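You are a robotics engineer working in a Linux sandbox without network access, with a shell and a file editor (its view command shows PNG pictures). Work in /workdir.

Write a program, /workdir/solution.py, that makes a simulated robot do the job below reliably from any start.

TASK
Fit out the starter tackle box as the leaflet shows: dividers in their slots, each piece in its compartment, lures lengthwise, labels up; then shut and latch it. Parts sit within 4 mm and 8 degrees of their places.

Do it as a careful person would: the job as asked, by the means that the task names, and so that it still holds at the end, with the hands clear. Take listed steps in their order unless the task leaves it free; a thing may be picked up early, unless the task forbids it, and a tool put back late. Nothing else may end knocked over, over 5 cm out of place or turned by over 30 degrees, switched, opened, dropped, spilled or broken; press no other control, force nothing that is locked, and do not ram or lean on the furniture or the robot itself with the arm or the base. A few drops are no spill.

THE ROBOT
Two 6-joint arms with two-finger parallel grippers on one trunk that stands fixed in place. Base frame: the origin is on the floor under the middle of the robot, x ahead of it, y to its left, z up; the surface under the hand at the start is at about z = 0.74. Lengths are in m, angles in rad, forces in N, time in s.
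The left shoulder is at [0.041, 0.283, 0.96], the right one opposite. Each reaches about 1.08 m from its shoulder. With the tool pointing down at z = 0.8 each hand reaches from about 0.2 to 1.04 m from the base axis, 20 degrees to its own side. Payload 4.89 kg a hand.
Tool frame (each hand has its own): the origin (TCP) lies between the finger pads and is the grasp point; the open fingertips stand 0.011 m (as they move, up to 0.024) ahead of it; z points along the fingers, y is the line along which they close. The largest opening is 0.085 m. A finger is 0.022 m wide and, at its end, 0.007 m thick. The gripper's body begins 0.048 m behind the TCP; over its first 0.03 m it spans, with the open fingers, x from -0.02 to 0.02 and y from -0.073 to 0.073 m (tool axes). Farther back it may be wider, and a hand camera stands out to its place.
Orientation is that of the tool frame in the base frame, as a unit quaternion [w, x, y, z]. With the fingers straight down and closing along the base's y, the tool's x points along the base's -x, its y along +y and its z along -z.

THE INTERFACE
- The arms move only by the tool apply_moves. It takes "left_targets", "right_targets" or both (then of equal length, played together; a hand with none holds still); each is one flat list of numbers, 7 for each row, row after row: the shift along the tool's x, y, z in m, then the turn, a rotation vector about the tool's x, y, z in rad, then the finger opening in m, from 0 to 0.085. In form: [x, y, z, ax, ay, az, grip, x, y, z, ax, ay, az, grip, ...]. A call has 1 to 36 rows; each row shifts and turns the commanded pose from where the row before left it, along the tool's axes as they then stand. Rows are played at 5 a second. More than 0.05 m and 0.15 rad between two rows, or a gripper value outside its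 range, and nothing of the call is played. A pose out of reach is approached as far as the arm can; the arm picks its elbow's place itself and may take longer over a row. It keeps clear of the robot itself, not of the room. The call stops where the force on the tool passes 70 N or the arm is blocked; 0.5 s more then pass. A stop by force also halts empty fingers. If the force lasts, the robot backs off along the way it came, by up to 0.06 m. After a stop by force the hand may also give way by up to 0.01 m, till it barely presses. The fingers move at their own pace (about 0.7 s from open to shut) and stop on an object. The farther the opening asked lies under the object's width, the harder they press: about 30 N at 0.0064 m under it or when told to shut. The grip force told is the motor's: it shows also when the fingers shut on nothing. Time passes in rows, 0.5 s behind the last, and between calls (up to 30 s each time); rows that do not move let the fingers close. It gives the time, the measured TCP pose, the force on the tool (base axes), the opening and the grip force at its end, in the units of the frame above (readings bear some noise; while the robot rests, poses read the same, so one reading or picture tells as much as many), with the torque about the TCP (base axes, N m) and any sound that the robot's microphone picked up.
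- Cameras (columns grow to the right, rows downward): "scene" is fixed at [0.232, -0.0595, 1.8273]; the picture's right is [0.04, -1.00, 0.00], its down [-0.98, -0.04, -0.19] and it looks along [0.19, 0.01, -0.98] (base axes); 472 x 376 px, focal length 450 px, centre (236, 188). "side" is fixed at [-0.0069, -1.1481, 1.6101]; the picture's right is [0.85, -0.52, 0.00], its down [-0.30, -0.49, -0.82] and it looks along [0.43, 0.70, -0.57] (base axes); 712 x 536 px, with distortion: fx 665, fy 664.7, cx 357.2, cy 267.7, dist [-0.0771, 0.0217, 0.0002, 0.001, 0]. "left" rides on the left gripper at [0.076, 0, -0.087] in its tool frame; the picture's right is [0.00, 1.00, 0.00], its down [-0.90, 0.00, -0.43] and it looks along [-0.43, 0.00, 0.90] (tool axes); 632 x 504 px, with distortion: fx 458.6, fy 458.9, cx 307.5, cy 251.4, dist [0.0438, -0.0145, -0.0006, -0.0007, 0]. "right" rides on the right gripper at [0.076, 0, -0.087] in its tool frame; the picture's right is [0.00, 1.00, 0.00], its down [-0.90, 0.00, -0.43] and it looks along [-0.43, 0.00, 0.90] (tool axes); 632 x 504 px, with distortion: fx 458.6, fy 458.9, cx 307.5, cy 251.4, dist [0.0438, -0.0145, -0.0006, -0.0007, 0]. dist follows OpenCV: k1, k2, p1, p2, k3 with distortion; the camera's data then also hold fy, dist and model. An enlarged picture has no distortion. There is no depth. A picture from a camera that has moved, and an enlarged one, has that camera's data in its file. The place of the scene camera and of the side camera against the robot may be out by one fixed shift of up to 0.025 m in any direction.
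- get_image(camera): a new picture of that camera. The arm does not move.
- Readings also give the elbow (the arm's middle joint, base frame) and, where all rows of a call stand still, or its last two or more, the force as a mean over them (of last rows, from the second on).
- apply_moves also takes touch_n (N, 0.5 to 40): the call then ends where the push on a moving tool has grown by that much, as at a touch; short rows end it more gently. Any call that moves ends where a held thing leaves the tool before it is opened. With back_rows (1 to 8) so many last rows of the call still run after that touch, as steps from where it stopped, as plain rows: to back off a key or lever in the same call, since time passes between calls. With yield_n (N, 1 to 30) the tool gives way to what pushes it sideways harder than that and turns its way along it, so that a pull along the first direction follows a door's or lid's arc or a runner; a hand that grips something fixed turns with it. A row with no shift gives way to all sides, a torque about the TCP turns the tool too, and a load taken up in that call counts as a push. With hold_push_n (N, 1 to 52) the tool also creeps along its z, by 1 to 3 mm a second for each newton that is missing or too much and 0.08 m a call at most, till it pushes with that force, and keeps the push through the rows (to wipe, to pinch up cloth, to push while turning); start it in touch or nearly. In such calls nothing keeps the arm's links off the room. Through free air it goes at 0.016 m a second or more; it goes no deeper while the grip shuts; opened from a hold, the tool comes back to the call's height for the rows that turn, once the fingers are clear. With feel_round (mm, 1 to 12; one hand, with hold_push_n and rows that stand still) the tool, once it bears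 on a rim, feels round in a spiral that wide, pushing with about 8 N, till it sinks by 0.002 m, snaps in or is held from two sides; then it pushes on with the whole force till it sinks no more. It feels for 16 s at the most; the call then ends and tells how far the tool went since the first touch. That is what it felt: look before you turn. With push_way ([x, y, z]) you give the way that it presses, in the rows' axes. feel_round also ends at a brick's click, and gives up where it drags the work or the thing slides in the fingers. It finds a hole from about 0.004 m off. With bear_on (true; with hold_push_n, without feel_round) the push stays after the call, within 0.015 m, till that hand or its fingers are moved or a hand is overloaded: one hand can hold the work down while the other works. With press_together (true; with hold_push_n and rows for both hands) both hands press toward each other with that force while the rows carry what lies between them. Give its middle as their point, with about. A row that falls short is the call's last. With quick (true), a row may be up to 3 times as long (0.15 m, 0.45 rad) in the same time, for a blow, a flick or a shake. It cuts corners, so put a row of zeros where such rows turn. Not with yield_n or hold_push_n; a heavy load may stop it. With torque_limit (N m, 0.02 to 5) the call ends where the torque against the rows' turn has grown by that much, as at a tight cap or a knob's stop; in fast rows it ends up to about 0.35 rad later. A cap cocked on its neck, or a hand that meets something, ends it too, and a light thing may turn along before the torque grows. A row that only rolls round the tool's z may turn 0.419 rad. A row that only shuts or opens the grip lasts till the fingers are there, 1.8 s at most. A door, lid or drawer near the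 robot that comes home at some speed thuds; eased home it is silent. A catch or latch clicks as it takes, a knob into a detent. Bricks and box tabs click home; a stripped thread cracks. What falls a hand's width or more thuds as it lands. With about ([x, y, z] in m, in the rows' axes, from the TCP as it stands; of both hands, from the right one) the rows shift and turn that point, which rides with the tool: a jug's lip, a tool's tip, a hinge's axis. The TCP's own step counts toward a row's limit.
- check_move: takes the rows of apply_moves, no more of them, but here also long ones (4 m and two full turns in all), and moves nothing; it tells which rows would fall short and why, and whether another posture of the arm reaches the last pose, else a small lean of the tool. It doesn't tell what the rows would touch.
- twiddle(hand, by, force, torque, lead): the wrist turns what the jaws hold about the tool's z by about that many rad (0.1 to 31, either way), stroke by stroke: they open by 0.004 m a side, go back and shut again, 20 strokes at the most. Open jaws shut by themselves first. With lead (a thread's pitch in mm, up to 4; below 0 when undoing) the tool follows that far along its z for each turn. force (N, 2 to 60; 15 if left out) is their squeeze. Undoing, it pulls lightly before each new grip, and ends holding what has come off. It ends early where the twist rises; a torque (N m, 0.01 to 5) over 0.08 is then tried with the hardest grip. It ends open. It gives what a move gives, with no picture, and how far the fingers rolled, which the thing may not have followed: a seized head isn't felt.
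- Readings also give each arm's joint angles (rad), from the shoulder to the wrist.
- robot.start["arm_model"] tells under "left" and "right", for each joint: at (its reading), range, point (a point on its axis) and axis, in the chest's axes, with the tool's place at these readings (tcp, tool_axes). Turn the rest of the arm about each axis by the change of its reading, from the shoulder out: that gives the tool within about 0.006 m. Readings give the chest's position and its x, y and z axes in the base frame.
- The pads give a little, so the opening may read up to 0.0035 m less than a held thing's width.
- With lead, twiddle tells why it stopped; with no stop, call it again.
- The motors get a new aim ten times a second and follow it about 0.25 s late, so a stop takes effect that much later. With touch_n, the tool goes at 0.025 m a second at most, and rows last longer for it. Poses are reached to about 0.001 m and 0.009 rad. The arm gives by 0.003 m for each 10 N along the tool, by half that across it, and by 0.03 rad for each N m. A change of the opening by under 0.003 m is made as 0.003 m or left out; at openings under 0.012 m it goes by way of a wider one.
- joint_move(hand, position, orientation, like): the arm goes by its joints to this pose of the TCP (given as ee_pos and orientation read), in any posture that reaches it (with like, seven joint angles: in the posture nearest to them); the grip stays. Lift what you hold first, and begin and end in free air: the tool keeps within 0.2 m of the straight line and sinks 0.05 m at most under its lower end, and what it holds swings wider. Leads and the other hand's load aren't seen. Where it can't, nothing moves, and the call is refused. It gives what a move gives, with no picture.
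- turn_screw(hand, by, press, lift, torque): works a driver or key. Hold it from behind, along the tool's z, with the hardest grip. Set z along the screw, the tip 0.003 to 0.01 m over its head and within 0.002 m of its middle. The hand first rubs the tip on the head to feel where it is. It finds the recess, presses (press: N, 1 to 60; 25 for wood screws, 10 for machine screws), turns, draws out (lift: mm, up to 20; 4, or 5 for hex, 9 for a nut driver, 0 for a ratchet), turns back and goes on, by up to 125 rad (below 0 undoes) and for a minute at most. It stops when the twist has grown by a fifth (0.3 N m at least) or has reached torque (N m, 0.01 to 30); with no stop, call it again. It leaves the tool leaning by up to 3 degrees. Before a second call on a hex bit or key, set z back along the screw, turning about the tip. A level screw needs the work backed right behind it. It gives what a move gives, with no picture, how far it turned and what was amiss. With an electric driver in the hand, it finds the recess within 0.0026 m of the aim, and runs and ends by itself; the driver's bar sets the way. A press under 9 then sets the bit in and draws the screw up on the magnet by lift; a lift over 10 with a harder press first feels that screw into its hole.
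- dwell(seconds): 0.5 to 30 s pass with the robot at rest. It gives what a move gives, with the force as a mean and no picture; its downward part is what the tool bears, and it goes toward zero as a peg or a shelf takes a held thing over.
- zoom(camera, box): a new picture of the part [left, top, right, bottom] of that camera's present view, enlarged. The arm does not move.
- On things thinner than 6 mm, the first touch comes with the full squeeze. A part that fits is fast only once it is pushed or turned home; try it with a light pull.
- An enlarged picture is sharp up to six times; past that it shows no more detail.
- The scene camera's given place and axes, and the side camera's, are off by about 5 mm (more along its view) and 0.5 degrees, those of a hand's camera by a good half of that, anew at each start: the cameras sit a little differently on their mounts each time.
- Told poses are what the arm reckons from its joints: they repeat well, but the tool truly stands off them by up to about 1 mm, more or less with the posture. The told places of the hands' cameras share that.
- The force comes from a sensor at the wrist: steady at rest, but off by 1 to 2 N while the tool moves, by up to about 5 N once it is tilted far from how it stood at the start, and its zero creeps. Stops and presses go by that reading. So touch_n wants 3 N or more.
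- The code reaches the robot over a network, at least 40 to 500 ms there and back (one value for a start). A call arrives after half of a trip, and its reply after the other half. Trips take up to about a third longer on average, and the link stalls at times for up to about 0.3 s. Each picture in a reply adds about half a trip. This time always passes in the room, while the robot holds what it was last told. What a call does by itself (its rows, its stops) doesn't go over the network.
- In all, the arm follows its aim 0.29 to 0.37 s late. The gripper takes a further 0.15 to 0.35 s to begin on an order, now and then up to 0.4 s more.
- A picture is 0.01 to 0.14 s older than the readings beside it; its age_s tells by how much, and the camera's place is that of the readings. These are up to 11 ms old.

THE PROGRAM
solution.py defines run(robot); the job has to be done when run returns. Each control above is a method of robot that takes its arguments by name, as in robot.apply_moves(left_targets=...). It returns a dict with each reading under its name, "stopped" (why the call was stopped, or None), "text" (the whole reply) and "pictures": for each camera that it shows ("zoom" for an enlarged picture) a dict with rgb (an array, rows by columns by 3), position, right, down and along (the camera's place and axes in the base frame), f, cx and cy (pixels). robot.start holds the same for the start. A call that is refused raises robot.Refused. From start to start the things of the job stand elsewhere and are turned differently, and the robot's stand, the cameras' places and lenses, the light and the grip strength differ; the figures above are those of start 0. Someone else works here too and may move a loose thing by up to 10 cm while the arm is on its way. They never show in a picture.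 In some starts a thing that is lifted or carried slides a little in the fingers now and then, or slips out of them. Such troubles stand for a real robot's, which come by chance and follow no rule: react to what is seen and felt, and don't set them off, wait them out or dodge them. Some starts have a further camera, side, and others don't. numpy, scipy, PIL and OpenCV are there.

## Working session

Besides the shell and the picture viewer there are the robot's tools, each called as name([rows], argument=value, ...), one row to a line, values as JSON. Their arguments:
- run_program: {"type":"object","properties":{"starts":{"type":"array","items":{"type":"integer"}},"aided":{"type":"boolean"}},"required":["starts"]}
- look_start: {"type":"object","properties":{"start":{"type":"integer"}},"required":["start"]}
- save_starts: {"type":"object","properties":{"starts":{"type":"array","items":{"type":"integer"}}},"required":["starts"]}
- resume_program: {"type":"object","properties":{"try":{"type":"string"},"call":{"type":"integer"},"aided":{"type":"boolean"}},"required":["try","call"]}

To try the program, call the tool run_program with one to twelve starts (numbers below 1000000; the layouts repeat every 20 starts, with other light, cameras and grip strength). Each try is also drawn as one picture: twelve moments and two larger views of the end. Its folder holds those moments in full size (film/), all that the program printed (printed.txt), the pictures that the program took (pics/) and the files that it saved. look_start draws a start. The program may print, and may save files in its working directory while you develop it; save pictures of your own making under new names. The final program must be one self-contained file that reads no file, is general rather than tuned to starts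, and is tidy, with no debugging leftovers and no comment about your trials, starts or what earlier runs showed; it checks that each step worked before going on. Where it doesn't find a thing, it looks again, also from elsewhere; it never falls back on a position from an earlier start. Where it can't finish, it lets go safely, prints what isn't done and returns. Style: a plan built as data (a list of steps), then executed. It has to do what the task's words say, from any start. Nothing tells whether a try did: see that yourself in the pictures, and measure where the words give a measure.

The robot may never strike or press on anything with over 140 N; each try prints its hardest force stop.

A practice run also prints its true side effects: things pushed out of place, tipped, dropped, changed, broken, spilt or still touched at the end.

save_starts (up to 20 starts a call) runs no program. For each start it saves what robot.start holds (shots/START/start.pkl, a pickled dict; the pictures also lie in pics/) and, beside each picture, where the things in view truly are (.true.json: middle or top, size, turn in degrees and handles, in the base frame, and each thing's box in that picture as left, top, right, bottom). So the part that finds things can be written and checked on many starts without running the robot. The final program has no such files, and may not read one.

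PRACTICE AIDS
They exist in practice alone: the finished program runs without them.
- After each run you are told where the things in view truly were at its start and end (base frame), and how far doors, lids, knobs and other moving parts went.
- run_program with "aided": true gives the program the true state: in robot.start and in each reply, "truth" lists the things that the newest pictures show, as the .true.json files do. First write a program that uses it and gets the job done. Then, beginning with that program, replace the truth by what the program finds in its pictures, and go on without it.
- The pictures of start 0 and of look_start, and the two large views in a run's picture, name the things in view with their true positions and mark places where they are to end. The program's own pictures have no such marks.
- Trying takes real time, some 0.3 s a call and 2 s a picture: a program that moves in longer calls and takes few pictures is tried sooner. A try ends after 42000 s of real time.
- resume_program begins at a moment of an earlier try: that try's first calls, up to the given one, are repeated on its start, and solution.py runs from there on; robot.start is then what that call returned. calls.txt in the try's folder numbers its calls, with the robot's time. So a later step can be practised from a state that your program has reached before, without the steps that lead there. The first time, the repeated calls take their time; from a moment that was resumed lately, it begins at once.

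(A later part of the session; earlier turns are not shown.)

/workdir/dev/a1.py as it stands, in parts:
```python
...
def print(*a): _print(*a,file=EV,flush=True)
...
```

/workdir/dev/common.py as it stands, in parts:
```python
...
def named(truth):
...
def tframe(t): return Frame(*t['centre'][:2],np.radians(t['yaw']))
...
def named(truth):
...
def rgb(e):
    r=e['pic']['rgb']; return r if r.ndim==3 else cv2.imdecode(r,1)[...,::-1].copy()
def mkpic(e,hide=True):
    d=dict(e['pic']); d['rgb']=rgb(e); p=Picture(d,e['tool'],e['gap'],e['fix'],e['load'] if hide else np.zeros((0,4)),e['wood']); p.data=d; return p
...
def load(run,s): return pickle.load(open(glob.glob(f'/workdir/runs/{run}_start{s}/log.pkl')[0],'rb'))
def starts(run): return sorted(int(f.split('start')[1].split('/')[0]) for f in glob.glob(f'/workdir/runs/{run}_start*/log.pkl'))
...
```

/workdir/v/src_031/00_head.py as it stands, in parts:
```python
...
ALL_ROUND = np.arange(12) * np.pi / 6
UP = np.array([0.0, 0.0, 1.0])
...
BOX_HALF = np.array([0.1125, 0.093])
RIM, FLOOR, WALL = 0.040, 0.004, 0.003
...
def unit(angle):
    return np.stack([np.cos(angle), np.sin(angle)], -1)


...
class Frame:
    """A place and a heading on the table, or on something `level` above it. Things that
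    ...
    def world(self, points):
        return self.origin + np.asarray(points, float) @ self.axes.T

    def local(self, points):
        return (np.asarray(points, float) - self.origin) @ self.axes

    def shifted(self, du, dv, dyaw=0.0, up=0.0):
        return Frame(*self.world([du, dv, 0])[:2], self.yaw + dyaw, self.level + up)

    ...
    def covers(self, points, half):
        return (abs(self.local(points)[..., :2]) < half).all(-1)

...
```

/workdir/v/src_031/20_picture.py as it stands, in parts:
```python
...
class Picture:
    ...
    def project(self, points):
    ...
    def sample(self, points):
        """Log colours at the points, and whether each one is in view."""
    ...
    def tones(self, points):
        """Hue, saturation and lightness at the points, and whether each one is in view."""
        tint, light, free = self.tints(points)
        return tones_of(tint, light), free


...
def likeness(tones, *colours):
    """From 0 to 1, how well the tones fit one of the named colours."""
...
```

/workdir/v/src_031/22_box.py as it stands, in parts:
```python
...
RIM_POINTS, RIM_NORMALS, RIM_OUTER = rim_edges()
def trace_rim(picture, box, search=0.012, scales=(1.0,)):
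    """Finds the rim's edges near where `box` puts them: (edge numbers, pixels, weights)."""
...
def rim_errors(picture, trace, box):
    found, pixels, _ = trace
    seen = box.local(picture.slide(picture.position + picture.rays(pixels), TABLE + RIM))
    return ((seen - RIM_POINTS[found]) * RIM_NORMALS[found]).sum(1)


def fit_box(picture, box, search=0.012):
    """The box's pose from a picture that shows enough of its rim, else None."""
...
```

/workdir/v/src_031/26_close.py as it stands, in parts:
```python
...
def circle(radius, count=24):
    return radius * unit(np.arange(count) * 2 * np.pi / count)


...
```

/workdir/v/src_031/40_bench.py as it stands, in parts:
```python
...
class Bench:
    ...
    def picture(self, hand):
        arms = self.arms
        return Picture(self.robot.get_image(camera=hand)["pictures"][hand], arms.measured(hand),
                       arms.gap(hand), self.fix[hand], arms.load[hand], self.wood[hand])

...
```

View /workdir/v/o.png

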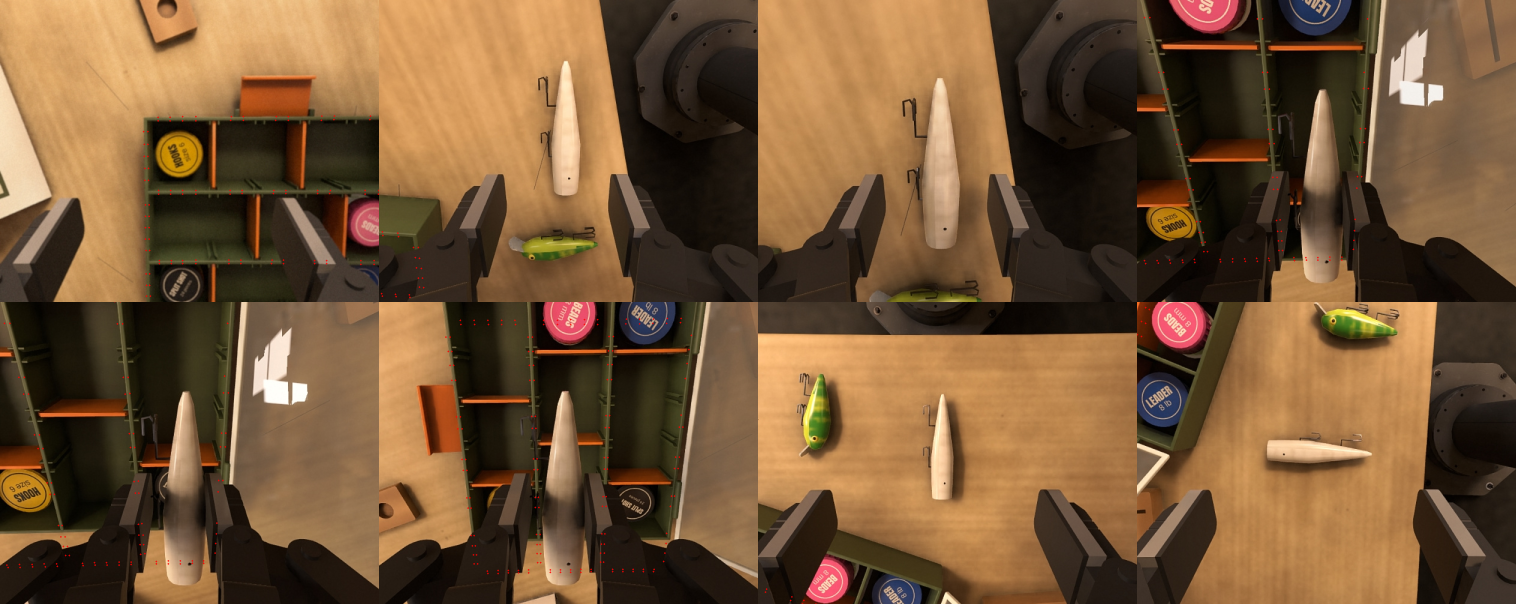

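```bash
cd /workdir; ls runs | cut -c1-3 | uniq -c | tr '\n' ' '; ls runs/*/log.pkl | cut -d/ -f2 | cut -c1-3 | uniq -c | tr '\n' ' '; cat src/20_picture.py; grep -n "def slot_error" -A22 src/*.py
```

```text
      1 002       1 003       1 004       1 005       1 006       1 007       4 008       1 009       1 010       1 011      10 012       1 013       1 014       1 015       1 016       1 017       1 018       1 019      12 020       1 021      10 022       2 023      10 024       1 025       1 026       1 027       1 028       6 029      10 030      10 031       1 003       1 004       1 005       1 006       1 007       4 008       1 010       1 011      10 012       1 013       1 014       1 015       1 016       1 017      12 020      10 022       2 023      10 024       1 025       1 026       1 028       6 029      10 030      10 031 # ---------------------------------------------------------------- pictures

class Picture:
    """A hand camera's picture. `fix` corrects the camera's told place: a shift and a
    turn in its own axes. The hand itself and what it holds are masked out; `hides`
    may be set to a function that tells which other points are out of sight."""

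    def __init__(self, data, tool, opening, fix, load, table):
        self.tool, self.hides = tool, None
        self.told = np.array(data["position"]), np.c_[data["right"], data["down"], data["along"]]
        self.lens = np.array(data.get("dist", np.zeros(5)), float)
        self.focal = np.array([data["f"], data.get("fy", data["f"])])
        self.middle = np.array([data["cx"], data["cy"]])
        self.logs = np.log(cv2.GaussianBlur(data["rgb"].astype(np.float32), (0, 0), 0.7) + 6)
        self.correct(np.zeros(6))
        self.free = np.ones(self.logs.shape[:2], np.float32)
        self.hide(np.r_[finger_outline(opening), load])
        self.correct(fix)
        self.table = table_colour(self.logs[::4, ::4][self.free[::4, ::4] > 0], table)

    def correct(self, fix):
        self.position = self.told[0] + self.told[1] @ fix[:3]
        self.axes = self.told[1] @ turn(fix[3:])

    def hide(self, balls):
        for ball in placed(balls, self.tool[None])[0]:
            depth = (ball[:3] - self.position) @ self.axes[:, 2]
            if depth > 0.03:
                u, v = self.project(ball[:3])
                radius = 1.15 * self.focal[0] * ball[3] / depth
                cv2.circle(self.free, (int(u), int(v)), int(radius) + 2, 0, -1)

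    def cover(self, block, margin):
        """Masks out what a block hides."""
        lattice = np.array(list(product(np.linspace(-1, 1, 9), repeat=3)))
        points = block.centre + (lattice * (block.half + margin)) @ block.axes.T
        points = points[(points - self.position) @ self.axes[:, 2] > 0.02]
        if len(points):
            hull = cv2.convexHull(np.round(self.project(points)).astype(np.int32))
            cv2.fillConvexPoly(self.free, hull, 0)

    def project(self, points):
        seen = (np.asarray(points) - self.position) @ self.axes
        x, y = np.moveaxis(seen[..., :2] / np.maximum(seen[..., 2:], 1e-3), -1, 0)
        k1, k2, p1, p2, k3 = self.lens
        r = np.minimum(x * x + y * y, 1.5)
        gain = 1 + r * (k1 + r * (k2 + r * k3))
        bent = np.stack([x * gain + 2 * p1 * x * y + p2 * (r + 2 * x * x),
                         y * gain + 2 * p2 * x * y + p1 * (r + 2 * y * y)], -1)
        return self.middle + self.focal * bent

    def rays(self, pixels):
        matrix = np.array([[self.focal[0], 0, self.middle[0]], [0, self.focal[1], self.middle[1]],
                           [0, 0, 1]])
        flat = cv2.undistortPoints(np.array(pixels, float).reshape(-1, 1, 2), matrix, self.lens)
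        return np.c_[flat[:, 0], np.ones(len(flat))] @ self.axes.T

    def slide(self, points, z):
        """Where the lines of sight through the points cross the level z."""
        sight = np.asarray(points) - self.position
        return self.position + sight * ((z - self.position[2]) / sight[..., 2])[..., None]

    def sample(self, points):
        """Log colours at the points, and whether each one is in view."""
        pixels = self.project(points).astype(np.float32)
        shape = pixels.shape[:-1]
        pixels = np.resize(pixels, (-(-pixels.size // 1024), 512, 2))
        colours = cv2.remap(self.logs, pixels, None, cv2.INTER_LINEAR, borderMode=cv2.BORDER_REPLICATE)
        free = cv2.remap(self.free, pixels, None, cv2.INTER_LINEAR)
        count = int(np.prod(shape))
        free = free.ravel()[:count].reshape(shape) > 0.99
        return (colours.reshape(-1, 3)[:count].reshape(*shape, 3),
                free & ~self.hides(self, points) if self.hides else free)

    def tint_of(self, logs):
        logs = logs - self.table
        return -np.diff(logs, axis=-1) - NEUTRAL, logs.mean(-1)

    def tints(self, points):
        """Tint and lightness at the points, and whether each one is in view."""
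        logs, free = self.sample(points)
        return *self.tint_of(logs), free

    def tones(self, points):
        """Hue, saturation and lightness at the points, and whether each one is in view."""
        tint, light, free = self.tints(points)
        return tones_of(tint, light), free


def tones_of(tint, light):
    a, b = np.moveaxis(tint, -1, 0)
    return np.degrees(np.arctan2(b, a)), np.hypot(a, b), light


def table_colour(logs, usual=None):
    """The log colour of the wood among the pixels; `usual` is how it looked before."""
    tint, light = -np.diff(logs, axis=1), logs.mean(1)
    warm, yellow = tint.T
    if usual is None:
        wood = (warm + yellow > 0.4) & (warm > 0.1) & (warm < 0.5) & (yellow < 0.8)
    else:
        wood = np.linalg.norm(tint + np.diff(usual), axis=1) < 0.09
    wood &= light > np.percentile(light, 95) - 0.7
    if wood.mean() < 0.08:
        return np.median(logs, 0) if usual is None else usual
    return np.median(logs[wood], 0)


def likeness(tones, *colours):
    """From 0 to 1, how well the tones fit one of the named colours."""
    best = 0.0
    for ranges in (COLOURS[colour] for colour in colours):
        middle = np.mean(ranges[0])
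        values = ((tones[0] - middle + 180) % 360 - 180 + middle, *tones[1:])
        fit = 1.0
        for value, (low, high), soft in zip(values, ranges, (8, 0.08, 0.2)):
            fit = fit * np.clip(0.5 + np.minimum(value - low, high - value) / soft, 0, 1)
        best = np.maximum(best, fit)
    return best.astype(np.float32)


def finger_outline(opening):
    """Balls that hide the fingers from the hand's own camera."""
    half, tip = opening / 2, finger_tip(opening)
    balls = [(x, s * (half + 0.004), tip - z, 0.0065) for s in (-1, 1)
             for x in (-0.008, 0, 0.008) for z in np.arange(0.003, 0.04, 0.005)]
    balls += [(0.004, s * (half + y), tip - z, 0.011) for s in (-1, 1)
              for y, z in ((0.007, 0.028), (0.010, 0.040), (0.022, 0.044), (0.028, 0.054))]
    return np.array(balls)


def grid(half_u, half_v, step, z):
    """Points of a level raster; the first index runs along u, the second along v."""
    u, v = (np.arange(-round(half / step), round(half / step) + 1) * step
            for half in (half_u, half_v))
    return np.stack(np.broadcast_arrays(u[:, None], v[None], z), -1)


def peak_offset(values, index):
    """Where between the samples a peak lies."""
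    a, b, c = values[index - 1:index + 2]
    return 0.5 * (a - c) / min(a - 2 * b + c, -1e-9)


src/26_close.py:194:def slot_error(picture, place):
src/26_close.py-195-    """How far beside its slot a divider shows."""
src/26_close.py-196-    points = grid(0.022, 0.014, 0.0005, DIVIDER.height / 2).swapaxes(0, 1)
src/26_close.py-197-    tones, free = picture.tones(place.world(points))
src/26_close.py-198-    lines = seen_mean(likeness(tones, *GLARING.colours), free, 0.25) > 0.4
src/26_close.py-199-    return abs(points[lines, 0, 1].mean()) if lines.any() else np.inf
src/26_close.py-200-
src/26_close.py-201-
src/26_close.py-202-def lid_frame(box, angle):
src/26_close.py-203-    centre = box.world(lid_point(angle, 0, HINGE[0]))
src/26_close.py-204-    return frame_about(LID, centre, box.axes @ turn([-angle, 0, 0]))
src/26_close.py-205-
src/26_close.py-206-
src/26_close.py-207-def lid_rating(picture, box, angle):
src/26_close.py-208-    """How well the lid shows at about that angle."""
src/26_close.py-209-    spread = [0.004, 0.004, 0.004, 0.04, 0.04, 0.04]
src/26_close.py-210-    return fit_part([picture], LID, lid_frame(box, angle), spread, rate_border)[1]
src/26_close.py-211-
src/26_close.py-212-
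src/26_close.py-213-def fit_shut_box(picture, box, reach):
src/26_close.py-214-    """The shut box's pose from its lid, else None."""
src/26_close.py-215-    lid, rating = fit_part([picture], LID, lid_frame(box, 0.0), [reach, reach, 0, 0, 0, 4 * reach], rate_border)
src/26_close.py-216-    return Frame(*lid.xy, lid.yaw) if rating > 0.6 else None
```

```bash
cd /workdir; cat > dev/mkbox.py <<'E'
# dataset of pictures used for following the open box
exec(open('/workdir/dev/common.py').read())
out=[]
for run in ('029','030','031'):
    for s in starts(run):
        for e in load(run,s):
            T=named(e['truth'])
            if 'box' not in T or not e['lid'] or not e['box']: continue
            B=tframe(T['box'])
            if e['name'] in('check_box','look_at_box') or (e['name']=='examine_upright' and B.covers(e['tool'][:3],BOX_HALF+.03)):
                out.append(dict(e,run=run,s=s,B=(*B.xy,B.yaw),truth=None,seen=None))
print(len(out)); pickle.dump(out,open('/workdir/v/boxset.pkl','wb'))
E
python dev/mkbox.py
cat > dev/t_box2.py <<'E'
exec(open('/workdir/dev/common.py').read())
from multiprocessing import Pool
D=pickle.load(open('/workdir/v/boxset.pkl','rb'))
def one(k):
    e=D[k]; p=mkpic(e); B=Frame(*e['B']); rng=np.random.default_rng(k); out=[]
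    for kind,sh,reach in (('near',rng.uniform(-.003,.003,2),.005),('near12',rng.uniform(-.009,.009,2),.012),('faru',[rng.choice([-1,1])*rng.uniform(.015,.07),0],.012),('faru5',[rng.choice([-1,1])*rng.uniform(.008,.05),0],.005),('farv',[0,rng.choice([-1,1])*rng.uniform(.015,.07)],.012)):
        f=fit_box(p,B.shifted(*sh),reach)
        out.append(np.nan if f is None else np.linalg.norm(f.xy-B.xy)*1e3)
    return out
if __name__=='__main__':
    ks=range(0,len(D),int(sys.argv[1]))
    R=np.array(Pool(2).map(one,ks)); G=np.array([D[k]['name']+('+' if len(D[k]['load']) else '') for k in ks])
    for g in sorted(set(G)):
        r=R[G==g]; print(g,len(r),' | '.join('ok %d wrong %d'%((c<2.5).sum(),(c>=2.5).sum()) for c in r.T))
    print([(k,D[k]['s'],int(D[k]['time']),r.round(0).tolist()) for k,r in zip(ks,R) if (r>=2.5).any()][:14])
E
time python dev/t_box2.py 2
```

```text
1809
check_box 119 ok 110 wrong 3 | ok 110 wrong 3 | ok 1 wrong 58 | ok 2 wrong 22 | ok 2 wrong 45
check_box+ 263 ok 240 wrong 3 | ok 240 wrong 2 | ok 2 wrong 81 | ok 5 wrong 36 | ok 3 wrong 90
examine_upright 227 ok 221 wrong 0 | ok 221 wrong 0 | ok 6 wrong 134 | ok 3 wrong 72 | ok 2 wrong 93
look_at_box 214 ok 209 wrong 4 | ok 209 wrong 4 | ok 3 wrong 116 | ok 3 wrong 41 | ok 3 wrong 86
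look_at_box+ 82 ok 49 wrong 3 | ok 49 wrong 4 | ok 0 wrong 35 | ok 1 wrong 16 | ok 1 wrong 20
[(2, 210, 278, [0.0, 0.0, 61.0, nan, nan]), (4, 210, 313, [1.0, 1.0, nan, 43.0, 62.0]), (6, 210, 352, [0.0, 0.0, nan, nan, 61.0]), (8, 210, 384, [1.0, 1.0, 24.0, 24.0, nan]), (10, 211, 86, [0.0, 0.0, nan, 9.0, nan]), (12, 211, 140, [1.0, 1.0, nan, nan, 62.0]), (16, 211, 210, [1.0, 1.0, 13.0, nan, nan]), (20, 211, 279, [1.0, 1.0, 9.0, 9.0, 62.0]), (24, 212, 89, [1.0, 1.0, nan, nan, 61.0]), (26, 212, 124, [0.0, 0.0, 56.0, nan, nan]), (30, 212, 192, [1.0, 1.0, 65.0, 23.0, nan]), (40, 212, 1763, [0.0, 0.0, 65.0, nan, 61.0]), (44, 213, 129, [2.0, 2.0, 61.0, 9.0, nan]), (48, 213, 196, [2.0, 2.0, 70.0, nan, 63.0])]
real	3m58.400s
user	6m48.834s
sys	1m1.405s
```

```bash
cd /workdir; cat > dev/t_box3.py <<'E'
exec(open('/workdir/dev/common.py').read())
from multiprocessing import Pool
cv2.setNumThreads(1)
D=pickle.load(open('/workdir/v/boxset.pkl','rb'))
def one(k):
    e=D[k]; p=mkpic(e); B=Frame(*e['B']); rng=np.random.default_rng(k); out=[]
    for kind,sh,reach in (('near',rng.uniform(-.003,.003,2),.005),('faru',[rng.choice([-1,1])*rng.uniform(.015,.07),0],.012),('faru5',[rng.choice([-1,1])*rng.uniform(.008,.03),0],.005),('farv',[0,rng.choice([-1,1])*rng.uniform(.015,.07)],.012)):
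        st=B.shifted(*sh); f=fit_box(p,st,reach)
        if f is not None: out.append((k,kind,(*f.xy,f.yaw),np.linalg.norm(f.xy-B.xy)*1e3,(abs(st.local(f.origin)[:2]).max()-reach)*1e3))
    return out
if __name__=='__main__':
    pickle.dump(sum(Pool(2).map(one,range(0,len(D),2)),[]),open('/workdir/v/boxfits.pkl','wb'))
E
export OMP_NUM_THREADS=1 OPENBLAS_NUM_THREADS=1; time python dev/t_box3.py
cat > dev/t_box4.py <<'E'
exec(open('/workdir/dev/common.py').read())
from multiprocessing import Pool
cv2.setNumThreads(1)
D=pickle.load(open('/workdir/v/boxset.pkl','rb')); F=pickle.load(open('/workdir/v/boxfits.pkl','rb'))
def feat(x):
    k,kind,f,err,over=x; p=mkpic(D[k]); box=Frame(*f)
    trace=trace_rim(p,box,.001); good=np.zeros(len(RIM_POINTS),bool); w=np.zeros(len(good))
    if len(trace[0]):
        ok=abs(rim_errors(p,trace,box))<.0006; good[trace[0][ok]]=True; w[trace[0][ok]]=trace[2][ok]
    facing=((box.local(p.position)-RIM_POINTS)*RIM_NORMALS).sum(1)>-.003
    tang=np.cross(RIM_NORMALS,[0,0,1])
    vis=np.all([p.sample(box.world(RIM_POINTS+a*RIM_NORMALS+b*tang))[1] for a in(-.002,.002) for b in(-.004,.004)],0)
    # silhouette
    edge=RIM_POINTS-np.outer(facing,[0,0,RIM])
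    ti,fi=p.tones(box.world(edge-.003*RIM_NORMALS+np.outer(facing,[0,0,.006])+np.outer(facing*.003,[1,1,1])*RIM_NORMALS)); to,fo=p.tones(box.world(edge+.004*RIM_NORMALS))
    return dict(good=good,w=w,vis=vis,facing=facing,ti=np.array(ti),to=np.array(to),free=fi&fo)
if __name__=='__main__':
    pickle.dump(Pool(2).map(feat,F),open('/workdir/v/boxfeat.pkl','wb'))
E
time python dev/t_box4.py
cat > dev/t_box5.py <<'E'
exec(open('/workdir/dev/common.py').read())
F=pickle.load(open('/workdir/v/boxfits.pkl','rb')); X=pickle.load(open('/workdir/v/boxfeat.pkl','rb'))
err=np.array([f[3] for f in F]); over=np.array([f[4] for f in F]); right=err<2.5; wrong=err>4
A=abs(RIM_NORMALS[:,0])>0
def q(n,v):
    v=np.array(v,float); print('%-22s right'%n,np.nanpercentile(v[right],[0,1,5,25,50]),' wrong',np.nanpercentile(v[wrong&(over<3)],[50,75,95,99,100]))
print(right.sum(),wrong.sum(),(wrong&(over<3)).sum(),'right but over',(right&(over>3)).sum())
def frac(x,m):
    v=x['vis']&~(RIM_OUTER&x['facing'])&m
    return (x['w'][v]).sum()/v.sum() if v.any() else np.nan
q('across w',[frac(x,A) for x in X]); q('along w',[frac(x,~A) for x in X]); q('min',[min(frac(x,A),frac(x,~A)) for x in X])
def sil(x,m):
    v=x['free']&RIM_OUTER&m
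    s=(x['ti'][0]-x['to'][0])[v]
    return np.mean(s>12) if v.sum() else np.nan
def sil2(x,m):
    v=x['free']&RIM_OUTER&m
    s=(likeness(x['ti'],'olive')>.5)&(likeness(x['to'],'olive')<.5)
    return np.mean(s[v]) if v.sum() else np.nan
q('sil across',[sil(x,A) for x in X]); q('sil along',[sil(x,~A) for x in X]);q('sil all',[sil(x,A|~A) for x in X])
q('sil2 across',[sil2(x,A) for x in X]); q('sil2 along',[sil2(x,~A) for x in X]); q('sil2 all',[sil2(x,A|~A) for x in X])
E
python dev/t_box5.py
```

```text
891 943 915 right but over 39
across w               right [0.12 0.27 0.44 0.56 0.82]  wrong [0.33 0.65 0.94 1.   1.  ]
along w                right [0.13 0.34 0.43 0.61 0.86]  wrong [0.75 0.88 0.97 0.99 1.  ]
min                    right [0.12 0.27 0.41 0.56 0.78]  wrong [0.31 0.55 0.8  0.94 1.  ]
sil across             right [0.   0.15 0.5  0.73 1.  ]  wrong [0.29 0.67 1.   1.   1.  ]
sil along              right [0.   0.   0.22 0.4  0.93]  wrong [0.57 0.92 1.   1.   1.  ]
sil all                right [0.15 0.36 0.46 0.62 0.92]  wrong [0.43 0.58 0.82 0.93 1.  ]
sil2 across            right [0.   0.   0.   0.   0.87]  wrong [0.03 0.43 1.   1.   1.  ]
sil2 along             right [0.   0.   0.   0.   0.75]  wrong [0.33 0.86 1.   1.   1.  ]
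sil2 all               right [0.   0.   0.   0.   0.74]  wrong [0.29 0.46 0.71 0.84 1.  ]
real	3m17.733s
user	5m32.911s
sys	0m53.154s

real	0m43.793s
user	1m11.361s
sys	0m12.127s
```

```bash
cd /workdir; cat >> dev/t_box5.py <<'E'
if len(sys.argv)>1:
    D=pickle.load(open('/workdir/v/boxset.pkl','rb')); m=np.array([min(frac(x,A),frac(x,~A)) for x in X]); s=np.array([sil2(x,A|~A) for x in X])
    rng=np.random.default_rng(1)
    sel=list(rng.choice(np.where(wrong&(over<3)&(m>.7))[0],6,False))+list(rng.choice(np.where(right&(s<.1))[0],6,False)); ims=[]
    for i in sel:
        e=D[F[i][0]]; p=mkpic(e); im=rgb(e)[...,::-1].copy(); x=X[i]
        for px,g,v in zip(p.project(Frame(*F[i][2]).world(RIM_POINTS)),x['good'],x['vis']):
            if v: cv2.circle(im,(int(px[0]),int(px[1])),3,(255,255,0) if g else (0,0,255),-1)
        cv2.putText(im,'%d %s %.0f'%(e['s'],F[i][1],err[i]),(5,30),0,1,(255,255,255),2); ims.append(cv2.resize(im,None,fx=.6,fy=.6,interpolation=cv2.INTER_AREA))
        v=x['free']&RIM_OUTER; print(e['s'],np.median(x['ti'][:,v],1),np.median(x['to'][:,v],1))
    cv2.imwrite('/workdir/v/o.png',np.vstack([np.hstack(ims[i:i+4]) for i in range(0,len(ims),4)]))
E
python dev/t_box5.py 1 | tail -12
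```

```text
237 [95.22  0.52 -1.1 ] [62.59  0.33 -0.26]
233 [60.9   0.4  -0.36] [59.21  0.36 -0.28]
239 [63.93  0.57 -0.93] [60.02  0.43 -0.67]
233 [97.15  0.55 -1.48] [61.03  0.42 -0.29]
223 [102.04   0.53  -1.25] [68.94  0.36 -0.56]
212 [98.12  0.55 -1.31] [71.11  0.24  0.25]
233 [63.01  0.06 -0.13] [54.94  0.28 -0.58]
233 [73.61  0.09 -0.15] [59.08  0.31 -0.59]
233 [66.36  0.07 -0.15] [56.14  0.25 -0.59]
233 [77.55  0.07 -0.14] [56.4   0.27 -0.59]
233 [65.46  0.07 -0.15] [58.47  0.27 -0.59]
233 [71.97  0.1  -0.11] [56.43  0.28 -0.89]
```

View /workdir/v/o.png

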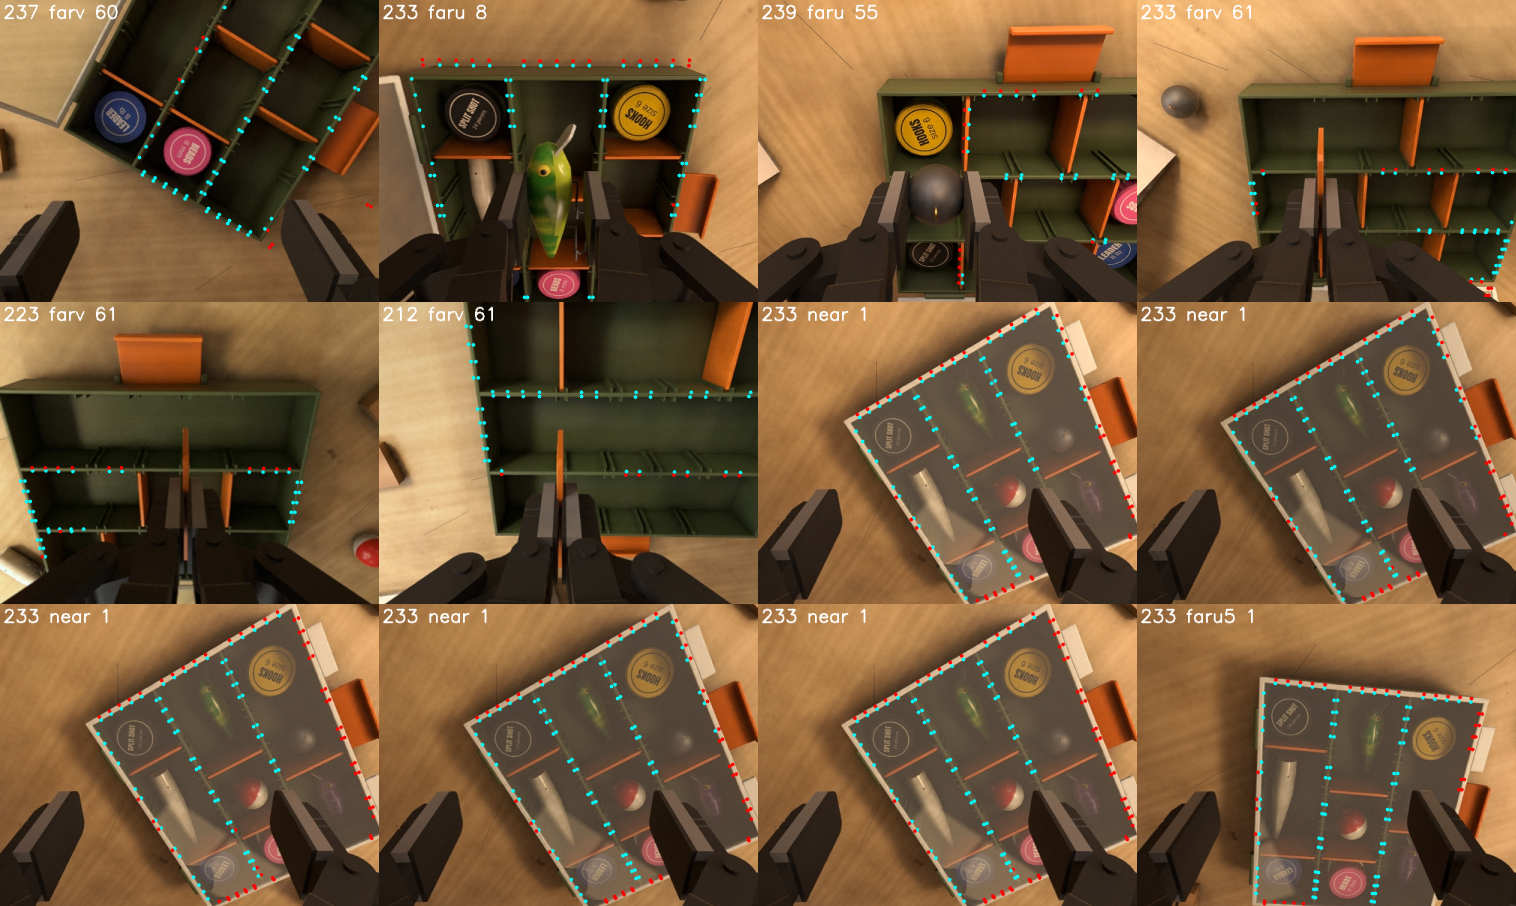

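```bash
cd /workdir; cat > dev/t_box6.py <<'E'
exec(open('/workdir/dev/common.py').read())
from multiprocessing import Pool
cv2.setNumThreads(1)
D=pickle.load(open('/workdir/v/boxset.pkl','rb')); F=pickle.load(open('/workdir/v/boxfits.pkl','rb'))
def sides(picture,box):
    shares=[]
    for normal in np.c_[unit(ALL_ROUND[::3]),np.zeros(4)].round():
        along=np.cross(normal,UP); half=np.r_[BOX_HALF,0]
        rim=half*(normal+np.linspace(-.9,.9,19)[:,None]*along)+RIM*UP
        facing=(box.local(picture.position)-rim[0])@normal>0
        inside,outside=(rim-(RIM-.004)*UP,rim-RIM*UP+.003*normal) if facing else (rim-WALL/2*normal,rim+.003*normal)
        (a,fa),(b,fb)=picture.tones(box.world(inside)),picture.tones(box.world(outside))
        v=fa&fb
        shares.append((v.sum(),np.mean((likeness(a,'olive')>.5)[v]) if v.any() else np.nan,np.mean((likeness(b,'olive')<.5)[v]) if v.any() else np.nan,np.mean((likeness(a,'wood')<.5)[v]) if v.any() else np.nan,facing))
    return shares
def feat(x): return sides(mkpic(D[x[0]]),Frame(*x[2]))
if __name__=='__main__':
    pickle.dump(np.array(Pool(2).map(feat,F),float),open('/workdir/v/boxsil.pkl','wb'))
E
export OMP_NUM_THREADS=1 OPENBLAS_NUM_THREADS=1; python dev/t_box6.py 2>&1 | tail -3
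cat > dev/t_box7.py <<'E'
exec(open('/workdir/dev/common.py').read())
D=pickle.load(open('/workdir/v/boxset.pkl','rb')); F=pickle.load(open('/workdir/v/boxfits.pkl','rb')); S=pickle.load(open('/workdir/v/boxsil.pkl','rb'))
err=np.array([f[3] for f in F]); over=np.array([f[4] for f in F]); s=np.array([D[f[0]]['s'] for f in F]); t=np.array([D[f[0]]['time'] for f in F])
right=(err<2.5)&~((s==233)&(t>900)); wrong=(err>4)&(over<3)&~((s==233)&(t>900))
print(right.sum(),wrong.sum())
for side in range(4):
  for fc in (0,1):
    m=right&(S[:,side,0]>=3)&(S[:,side,4]==fc); print(side,fc,m.sum(),*[np.percentile(S[m,side,k],[0,1,5,25]) for k in(1,2,3)])
E
python dev/t_box7.py
```

```text
672 747
0 0 485 [0.  0.  0.  0.5] [0.09 1.   1.   1.  ] [0.   0.89 1.   1.  ]
0 1 8 [0. 0. 0. 0.] [1. 1. 1. 1.] [0.   0.   0.   0.15]
1 0 409 [0.   0.   0.28 0.8 ] [0.   0.34 0.5  0.67] [0.79 1.   1.   1.  ]
1 1 37 [0. 0. 0. 0.] [1. 1. 1. 1.] [0.05 0.26 0.76 1.  ]
2 0 448 [0.   0.   0.   0.63] [0.23 1.   1.   1.  ] [0. 1. 1. 1.]
2 1 17 [0. 0. 0. 0.] [1. 1. 1. 1.] [0. 0. 0. 0.]
3 0 384 [0.   0.   0.   0.41] [0.   0.63 0.94 1.  ] [0.7  0.99 1.   1.  ]
3 1 76 [0.   0.   0.   0.05] [0.89 0.89 0.94 0.95] [0.37 0.37 0.37 0.42]
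```

```bash
cd /workdir; sed -i 's/inside,outside=(rim-(RIM-.004)\*UP,rim-RIM\*UP+.003\*normal) if facing else (rim-WALL\/2\*normal,rim+.003\*normal)/inside,outside=rim-WALL\/2*normal,rim+.003*normal-RIM*UP*facing/' dev/t_box6.py; export OMP_NUM_THREADS=1 OPENBLAS_NUM_THREADS=1; python dev/t_box6.py 2>&1 | tail -3
cat >> dev/t_box7.py <<'E'
kind=np.array([f[1] for f in F])
for n in (2,3,5):
 for a,b in ((.5,.3),(.7,.3),(.7,.5)):
  vis=S[:,:,0]>=n
  ok=(~vis|((S[:,:,3]>=a)&(S[:,:,2]>=np.array([.6,b,.6,.6])))).all(1)
  both=vis[:,[0,2]].any(1)&vis[:,[1,3]].any(1)
  print(n,a,b,'ok right',(ok&right).sum(),'wrong',(ok&wrong).sum(),'| both: right',(ok&both&right).sum(),'wrong',(ok&both&wrong).sum(),[(k,int((ok&both&wrong&(kind==k)).sum())) for k in sorted(set(kind))])
if len(sys.argv)>1:
    vis=S[:,:,0]>=3; ok=(~vis|((S[:,:,3]>=.7)&(S[:,:,2]>=np.array([.6,.3,.6,.6])))).all(1)&vis[:,[0,2]].any(1)&vis[:,[1,3]].any(1)
    X=pickle.load(open('/workdir/v/boxfeat.pkl','rb')); rng=np.random.default_rng(1)
    sel=list(rng.choice(np.where(wrong&ok)[0],8,False))+list(rng.choice(np.where(right&~ok)[0],4,False)); ims=[]
    for i in sel:
        e=D[F[i][0]]; p=mkpic(e); im=rgb(e)[...,::-1].copy(); x=X[i]
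        for px,g,v in zip(p.project(Frame(*F[i][2]).world(RIM_POINTS)),x['good'],x['vis']):
            if v: cv2.circle(im,(int(px[0]),int(px[1])),3,(255,255,0) if g else (0,0,255),-1)
        cv2.putText(im,'%d %s %.0f'%(e['s'],F[i][1],err[i]),(5,30),0,1,(255,255,255),2); ims.append(cv2.resize(im,None,fx=.6,fy=.6,interpolation=cv2.INTER_AREA))
    cv2.imwrite('/workdir/v/o.png',np.vstack([np.hstack(ims[i:i+4]) for i in range(0,len(ims),4)]))
E
python dev/t_box7.py 1 | tail -9
```

```text
2 0.5 0.3 ok right 662 wrong 247 | both: right 643 wrong 242 [(np.str_('faru'), 111), (np.str_('faru5'), 23), (np.str_('farv'), 108), (np.str_('near'), 0)]
2 0.7 0.3 ok right 654 wrong 228 | both: right 636 wrong 224 [(np.str_('faru'), 106), (np.str_('faru5'), 22), (np.str_('farv'), 96), (np.str_('near'), 0)]
2 0.7 0.5 ok right 637 wrong 209 | both: right 619 wrong 205 [(np.str_('faru'), 106), (np.str_('faru5'), 22), (np.str_('farv'), 77), (np.str_('near'), 0)]
3 0.5 0.3 ok right 662 wrong 256 | both: right 628 wrong 244 [(np.str_('faru'), 112), (np.str_('faru5'), 24), (np.str_('farv'), 108), (np.str_('near'), 0)]
3 0.7 0.3 ok right 654 wrong 236 | both: right 621 wrong 225 [(np.str_('faru'), 106), (np.str_('faru5'), 23), (np.str_('farv'), 96), (np.str_('near'), 0)]
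3 0.7 0.5 ok right 637 wrong 217 | both: right 604 wrong 206 [(np.str_('faru'), 106), (np.str_('faru5'), 23), (np.str_('farv'), 77), (np.str_('near'), 0)]
5 0.5 0.3 ok right 663 wrong 272 | both: right 595 wrong 230 [(np.str_('faru'), 108), (np.str_('faru5'), 20), (np.str_('farv'), 102), (np.str_('near'), 0)]
5 0.7 0.3 ok right 655 wrong 254 | both: right 588 wrong 216 [(np.str_('faru'), 103), (np.str_('faru5'), 19), (np.str_('farv'), 94), (np.str_('near'), 0)]
5 0.7 0.5 ok right 639 wrong 235 | both: right 572 wrong 197 [(np.str_('faru'), 103), (np.str_('faru5'), 19), (np.str_('farv'), 75), (np.str_('near'), 0)]
```

View /workdir/v/o.png

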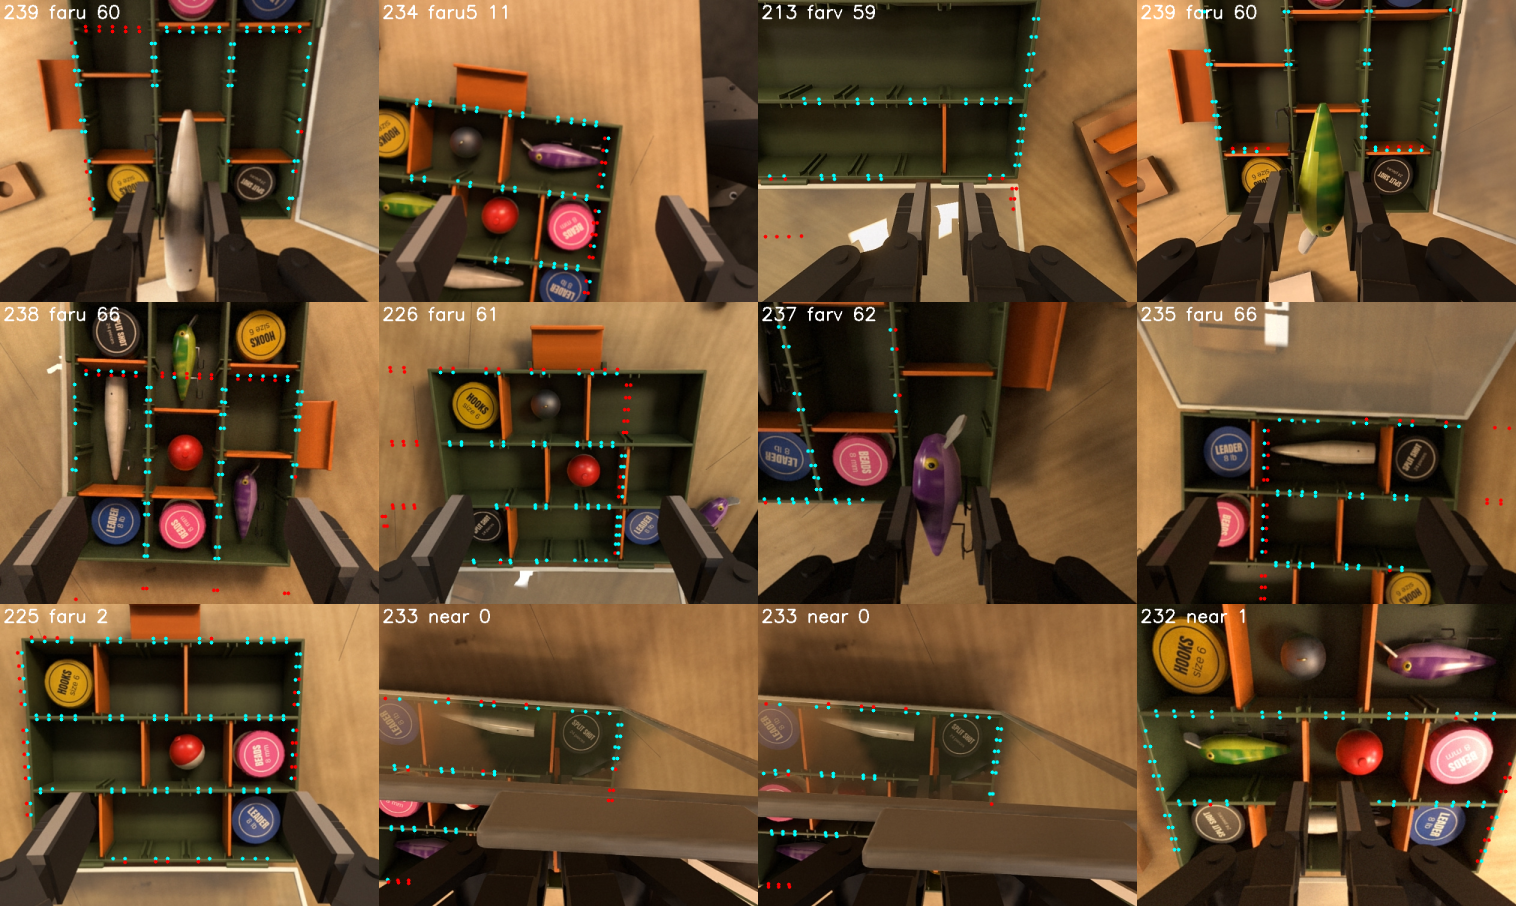

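```bash
cd /workdir; cat > dev/t_box6.py <<'E'
exec(open('/workdir/dev/common.py').read())
from multiprocessing import Pool
cv2.setNumThreads(1)
D=pickle.load(open('/workdir/v/boxset.pkl','rb')); F=pickle.load(open('/workdir/v/boxfits.pkl','rb'))
def sides(picture,box):
    shares=[]
    for normal in np.c_[unit(ALL_ROUND[::3]),np.zeros(4)].round():
        along=np.cross(normal,UP); half=np.r_[BOX_HALF,0]
        rim=half*(normal+np.linspace(-.9,.9,19)[:,None]*along)+RIM*UP
        facing=(box.local(picture.position)-rim[0])@normal>0
        inside,outside=rim-WALL/2*normal,rim+.003*normal-RIM*UP*facing
        (a,fa),(b,fb)=picture.tones(box.world(inside)),picture.tones(box.world(outside))
        shares.append(np.r_[a,b,[fa&fb],[np.full(19,facing)]])
    return shares
def feat(x): return sides(mkpic(D[x[0]]),Frame(*x[2]))
if __name__=='__main__':
    pickle.dump(np.array(Pool(2).map(feat,F),float),open('/workdir/v/boxsil.pkl','wb'))
E
export OMP_NUM_THREADS=1 OPENBLAS_NUM_THREADS=1; python dev/t_box6.py 2>&1 | tail -3
cat > dev/t_box7.py <<'E'
exec(open('/workdir/dev/common.py').read())
import warnings; warnings.simplefilter('ignore')
D=pickle.load(open('/workdir/v/boxset.pkl','rb')); F=pickle.load(open('/workdir/v/boxfits.pkl','rb')); S=pickle.load(open('/workdir/v/boxsil.pkl','rb'))
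err=np.array([f[3] for f in F]); over=np.array([f[4] for f in F]); s=np.array([D[f[0]]['s'] for f in F]); t=np.array([D[f[0]]['time'] for f in F])
lidshut=(s==233)&(t>600); kind=np.array([f[1] for f in F])
right=(err<2)&~lidshut; wrong=(err>4)&(over<3)&~lidshut
print(right.sum(),wrong.sum())
V=S[:,:,6]>0
for side in range(4):
    m=V[:,side]&right[:,None]
    print(side,'in',*[np.percentile(S[:,side,k][m],[1,5,50,95,99]) for k in(0,1,2)],'\n  out',*[np.percentile(S[:,side,k][m],[1,5,50,95,99]) for k in(3,4,5)])
def share(x): return np.where(V.sum(2)>=3,(x&V).sum(2)/np.maximum(V.sum(2),1),np.nan)
for hue,lo in ((80,-1.3),(85,-1.3),(85,-1.6)):
    def table(k): return (S[:,:,k]>40)&(S[:,:,k]<hue)&(S[:,:,k+1]>.1)&(S[:,:,k+1]<.7)&(S[:,:,k+2]>lo)
    for nm,edge in (('out',table(3)),('out&diff',table(3)&(S[:,:,0]>S[:,:,3]+5)),('diff',(S[:,:,0]>S[:,:,3]+5))):
      sh=share(edge)
      for a in (.3,.5,.7):
        ok=(np.nanmin(sh[:,[0,2]],1)>a)
        print(hue,lo,nm,a,'right',(ok&right).sum(),[int((ok&wrong&(kind==k)).sum()) for k in ('faru','faru5','farv')],end='  | ')
      print()
E
python dev/t_box7.py
```

```text
635 725
0 in [ 85.75  92.26 102.1  118.14 129.64] [0.15 0.21 0.35 0.44 0.48] [-1.11 -0.92 -0.58 -0.17 -0.03] 
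  out [51.85 55.19 61.41 67.68 72.44] [0.18 0.23 0.35 0.48 0.56] [-1.31 -1.07 -0.22  0.26  0.47]
1 in [ 51.5   88.68 102.33 117.08 128.23] [0.15 0.21 0.35 0.46 0.52] [-1.55 -1.27 -0.73 -0.3  -0.11] 
  out [-151.46   50.85   67.44  115.52  148.23] [0.02 0.04 0.25 0.42 0.48] [-1.28 -1.06 -0.35  0.17  0.4 ]
2 in [ 87.28  91.7  101.26 115.58 123.31] [0.17 0.23 0.36 0.44 0.48] [-1.07 -0.88 -0.59 -0.21 -0.01] 
  out [53.07 56.33 62.28 68.04 81.74] [0.16 0.22 0.36 0.5  0.56] [-1.35 -1.17 -0.24  0.26  0.47]
3 in [ 84.    90.42 100.95 114.39 119.84] [0.18 0.23 0.33 0.41 0.46] [-0.99 -0.84 -0.52 -0.24 -0.  ] 
  out [42.01 49.92 61.42 68.62 97.03] [0.21 0.26 0.38 1.37 1.48] [-1.76 -1.36 -0.39  0.14  0.37]
80 -1.3 out 0.3 right 630 [15, 12, 248]  | 80 -1.3 out 0.5 right 625 [11, 12, 243]  | 80 -1.3 out 0.7 right 605 [9, 12, 230]  | 
80 -1.3 out&diff 0.3 right 630 [1, 0, 242]  | 80 -1.3 out&diff 0.5 right 625 [0, 0, 227]  | 80 -1.3 out&diff 0.7 right 605 [0, 0, 174]  | 
80 -1.3 diff 0.3 right 635 [107, 20, 244]  | 80 -1.3 diff 0.5 right 632 [43, 6, 234]  | 80 -1.3 diff 0.7 right 631 [10, 0, 191]  | 
85 -1.3 out 0.3 right 630 [15, 12, 249]  | 85 -1.3 out 0.5 right 627 [11, 12, 244]  | 85 -1.3 out 0.7 right 607 [9, 12, 233]  | 
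85 -1.3 out&diff 0.3 right 630 [1, 0, 242]  | 85 -1.3 out&diff 0.5 right 626 [0, 0, 227]  | 85 -1.3 out&diff 0.7 right 606 [0, 0, 176]  | 
85 -1.3 diff 0.3 right 635 [107, 20, 244]  | 85 -1.3 diff 0.5 right 632 [43, 6, 234]  | 85 -1.3 diff 0.7 right 631 [10, 0, 191]  | 
85 -1.6 out 0.3 right 631 [17, 13, 249]  | 85 -1.6 out 0.5 right 630 [11, 12, 247]  | 85 -1.6 out 0.7 right 623 [9, 12, 240]  | 
85 -1.6 out&diff 0.3 right 631 [1, 0, 242]  | 85 -1.6 out&diff 0.5 right 629 [0, 0, 230]  | 85 -1.6 out&diff 0.7 right 622 [0, 0, 184]  | 
85 -1.6 diff 0.3 right 635 [107, 20, 244]  | 85 -1.6 diff 0.5 right 632 [43, 6, 234]  | 85 -1.6 diff 0.7 right 631 [10, 0, 191]  | 
```

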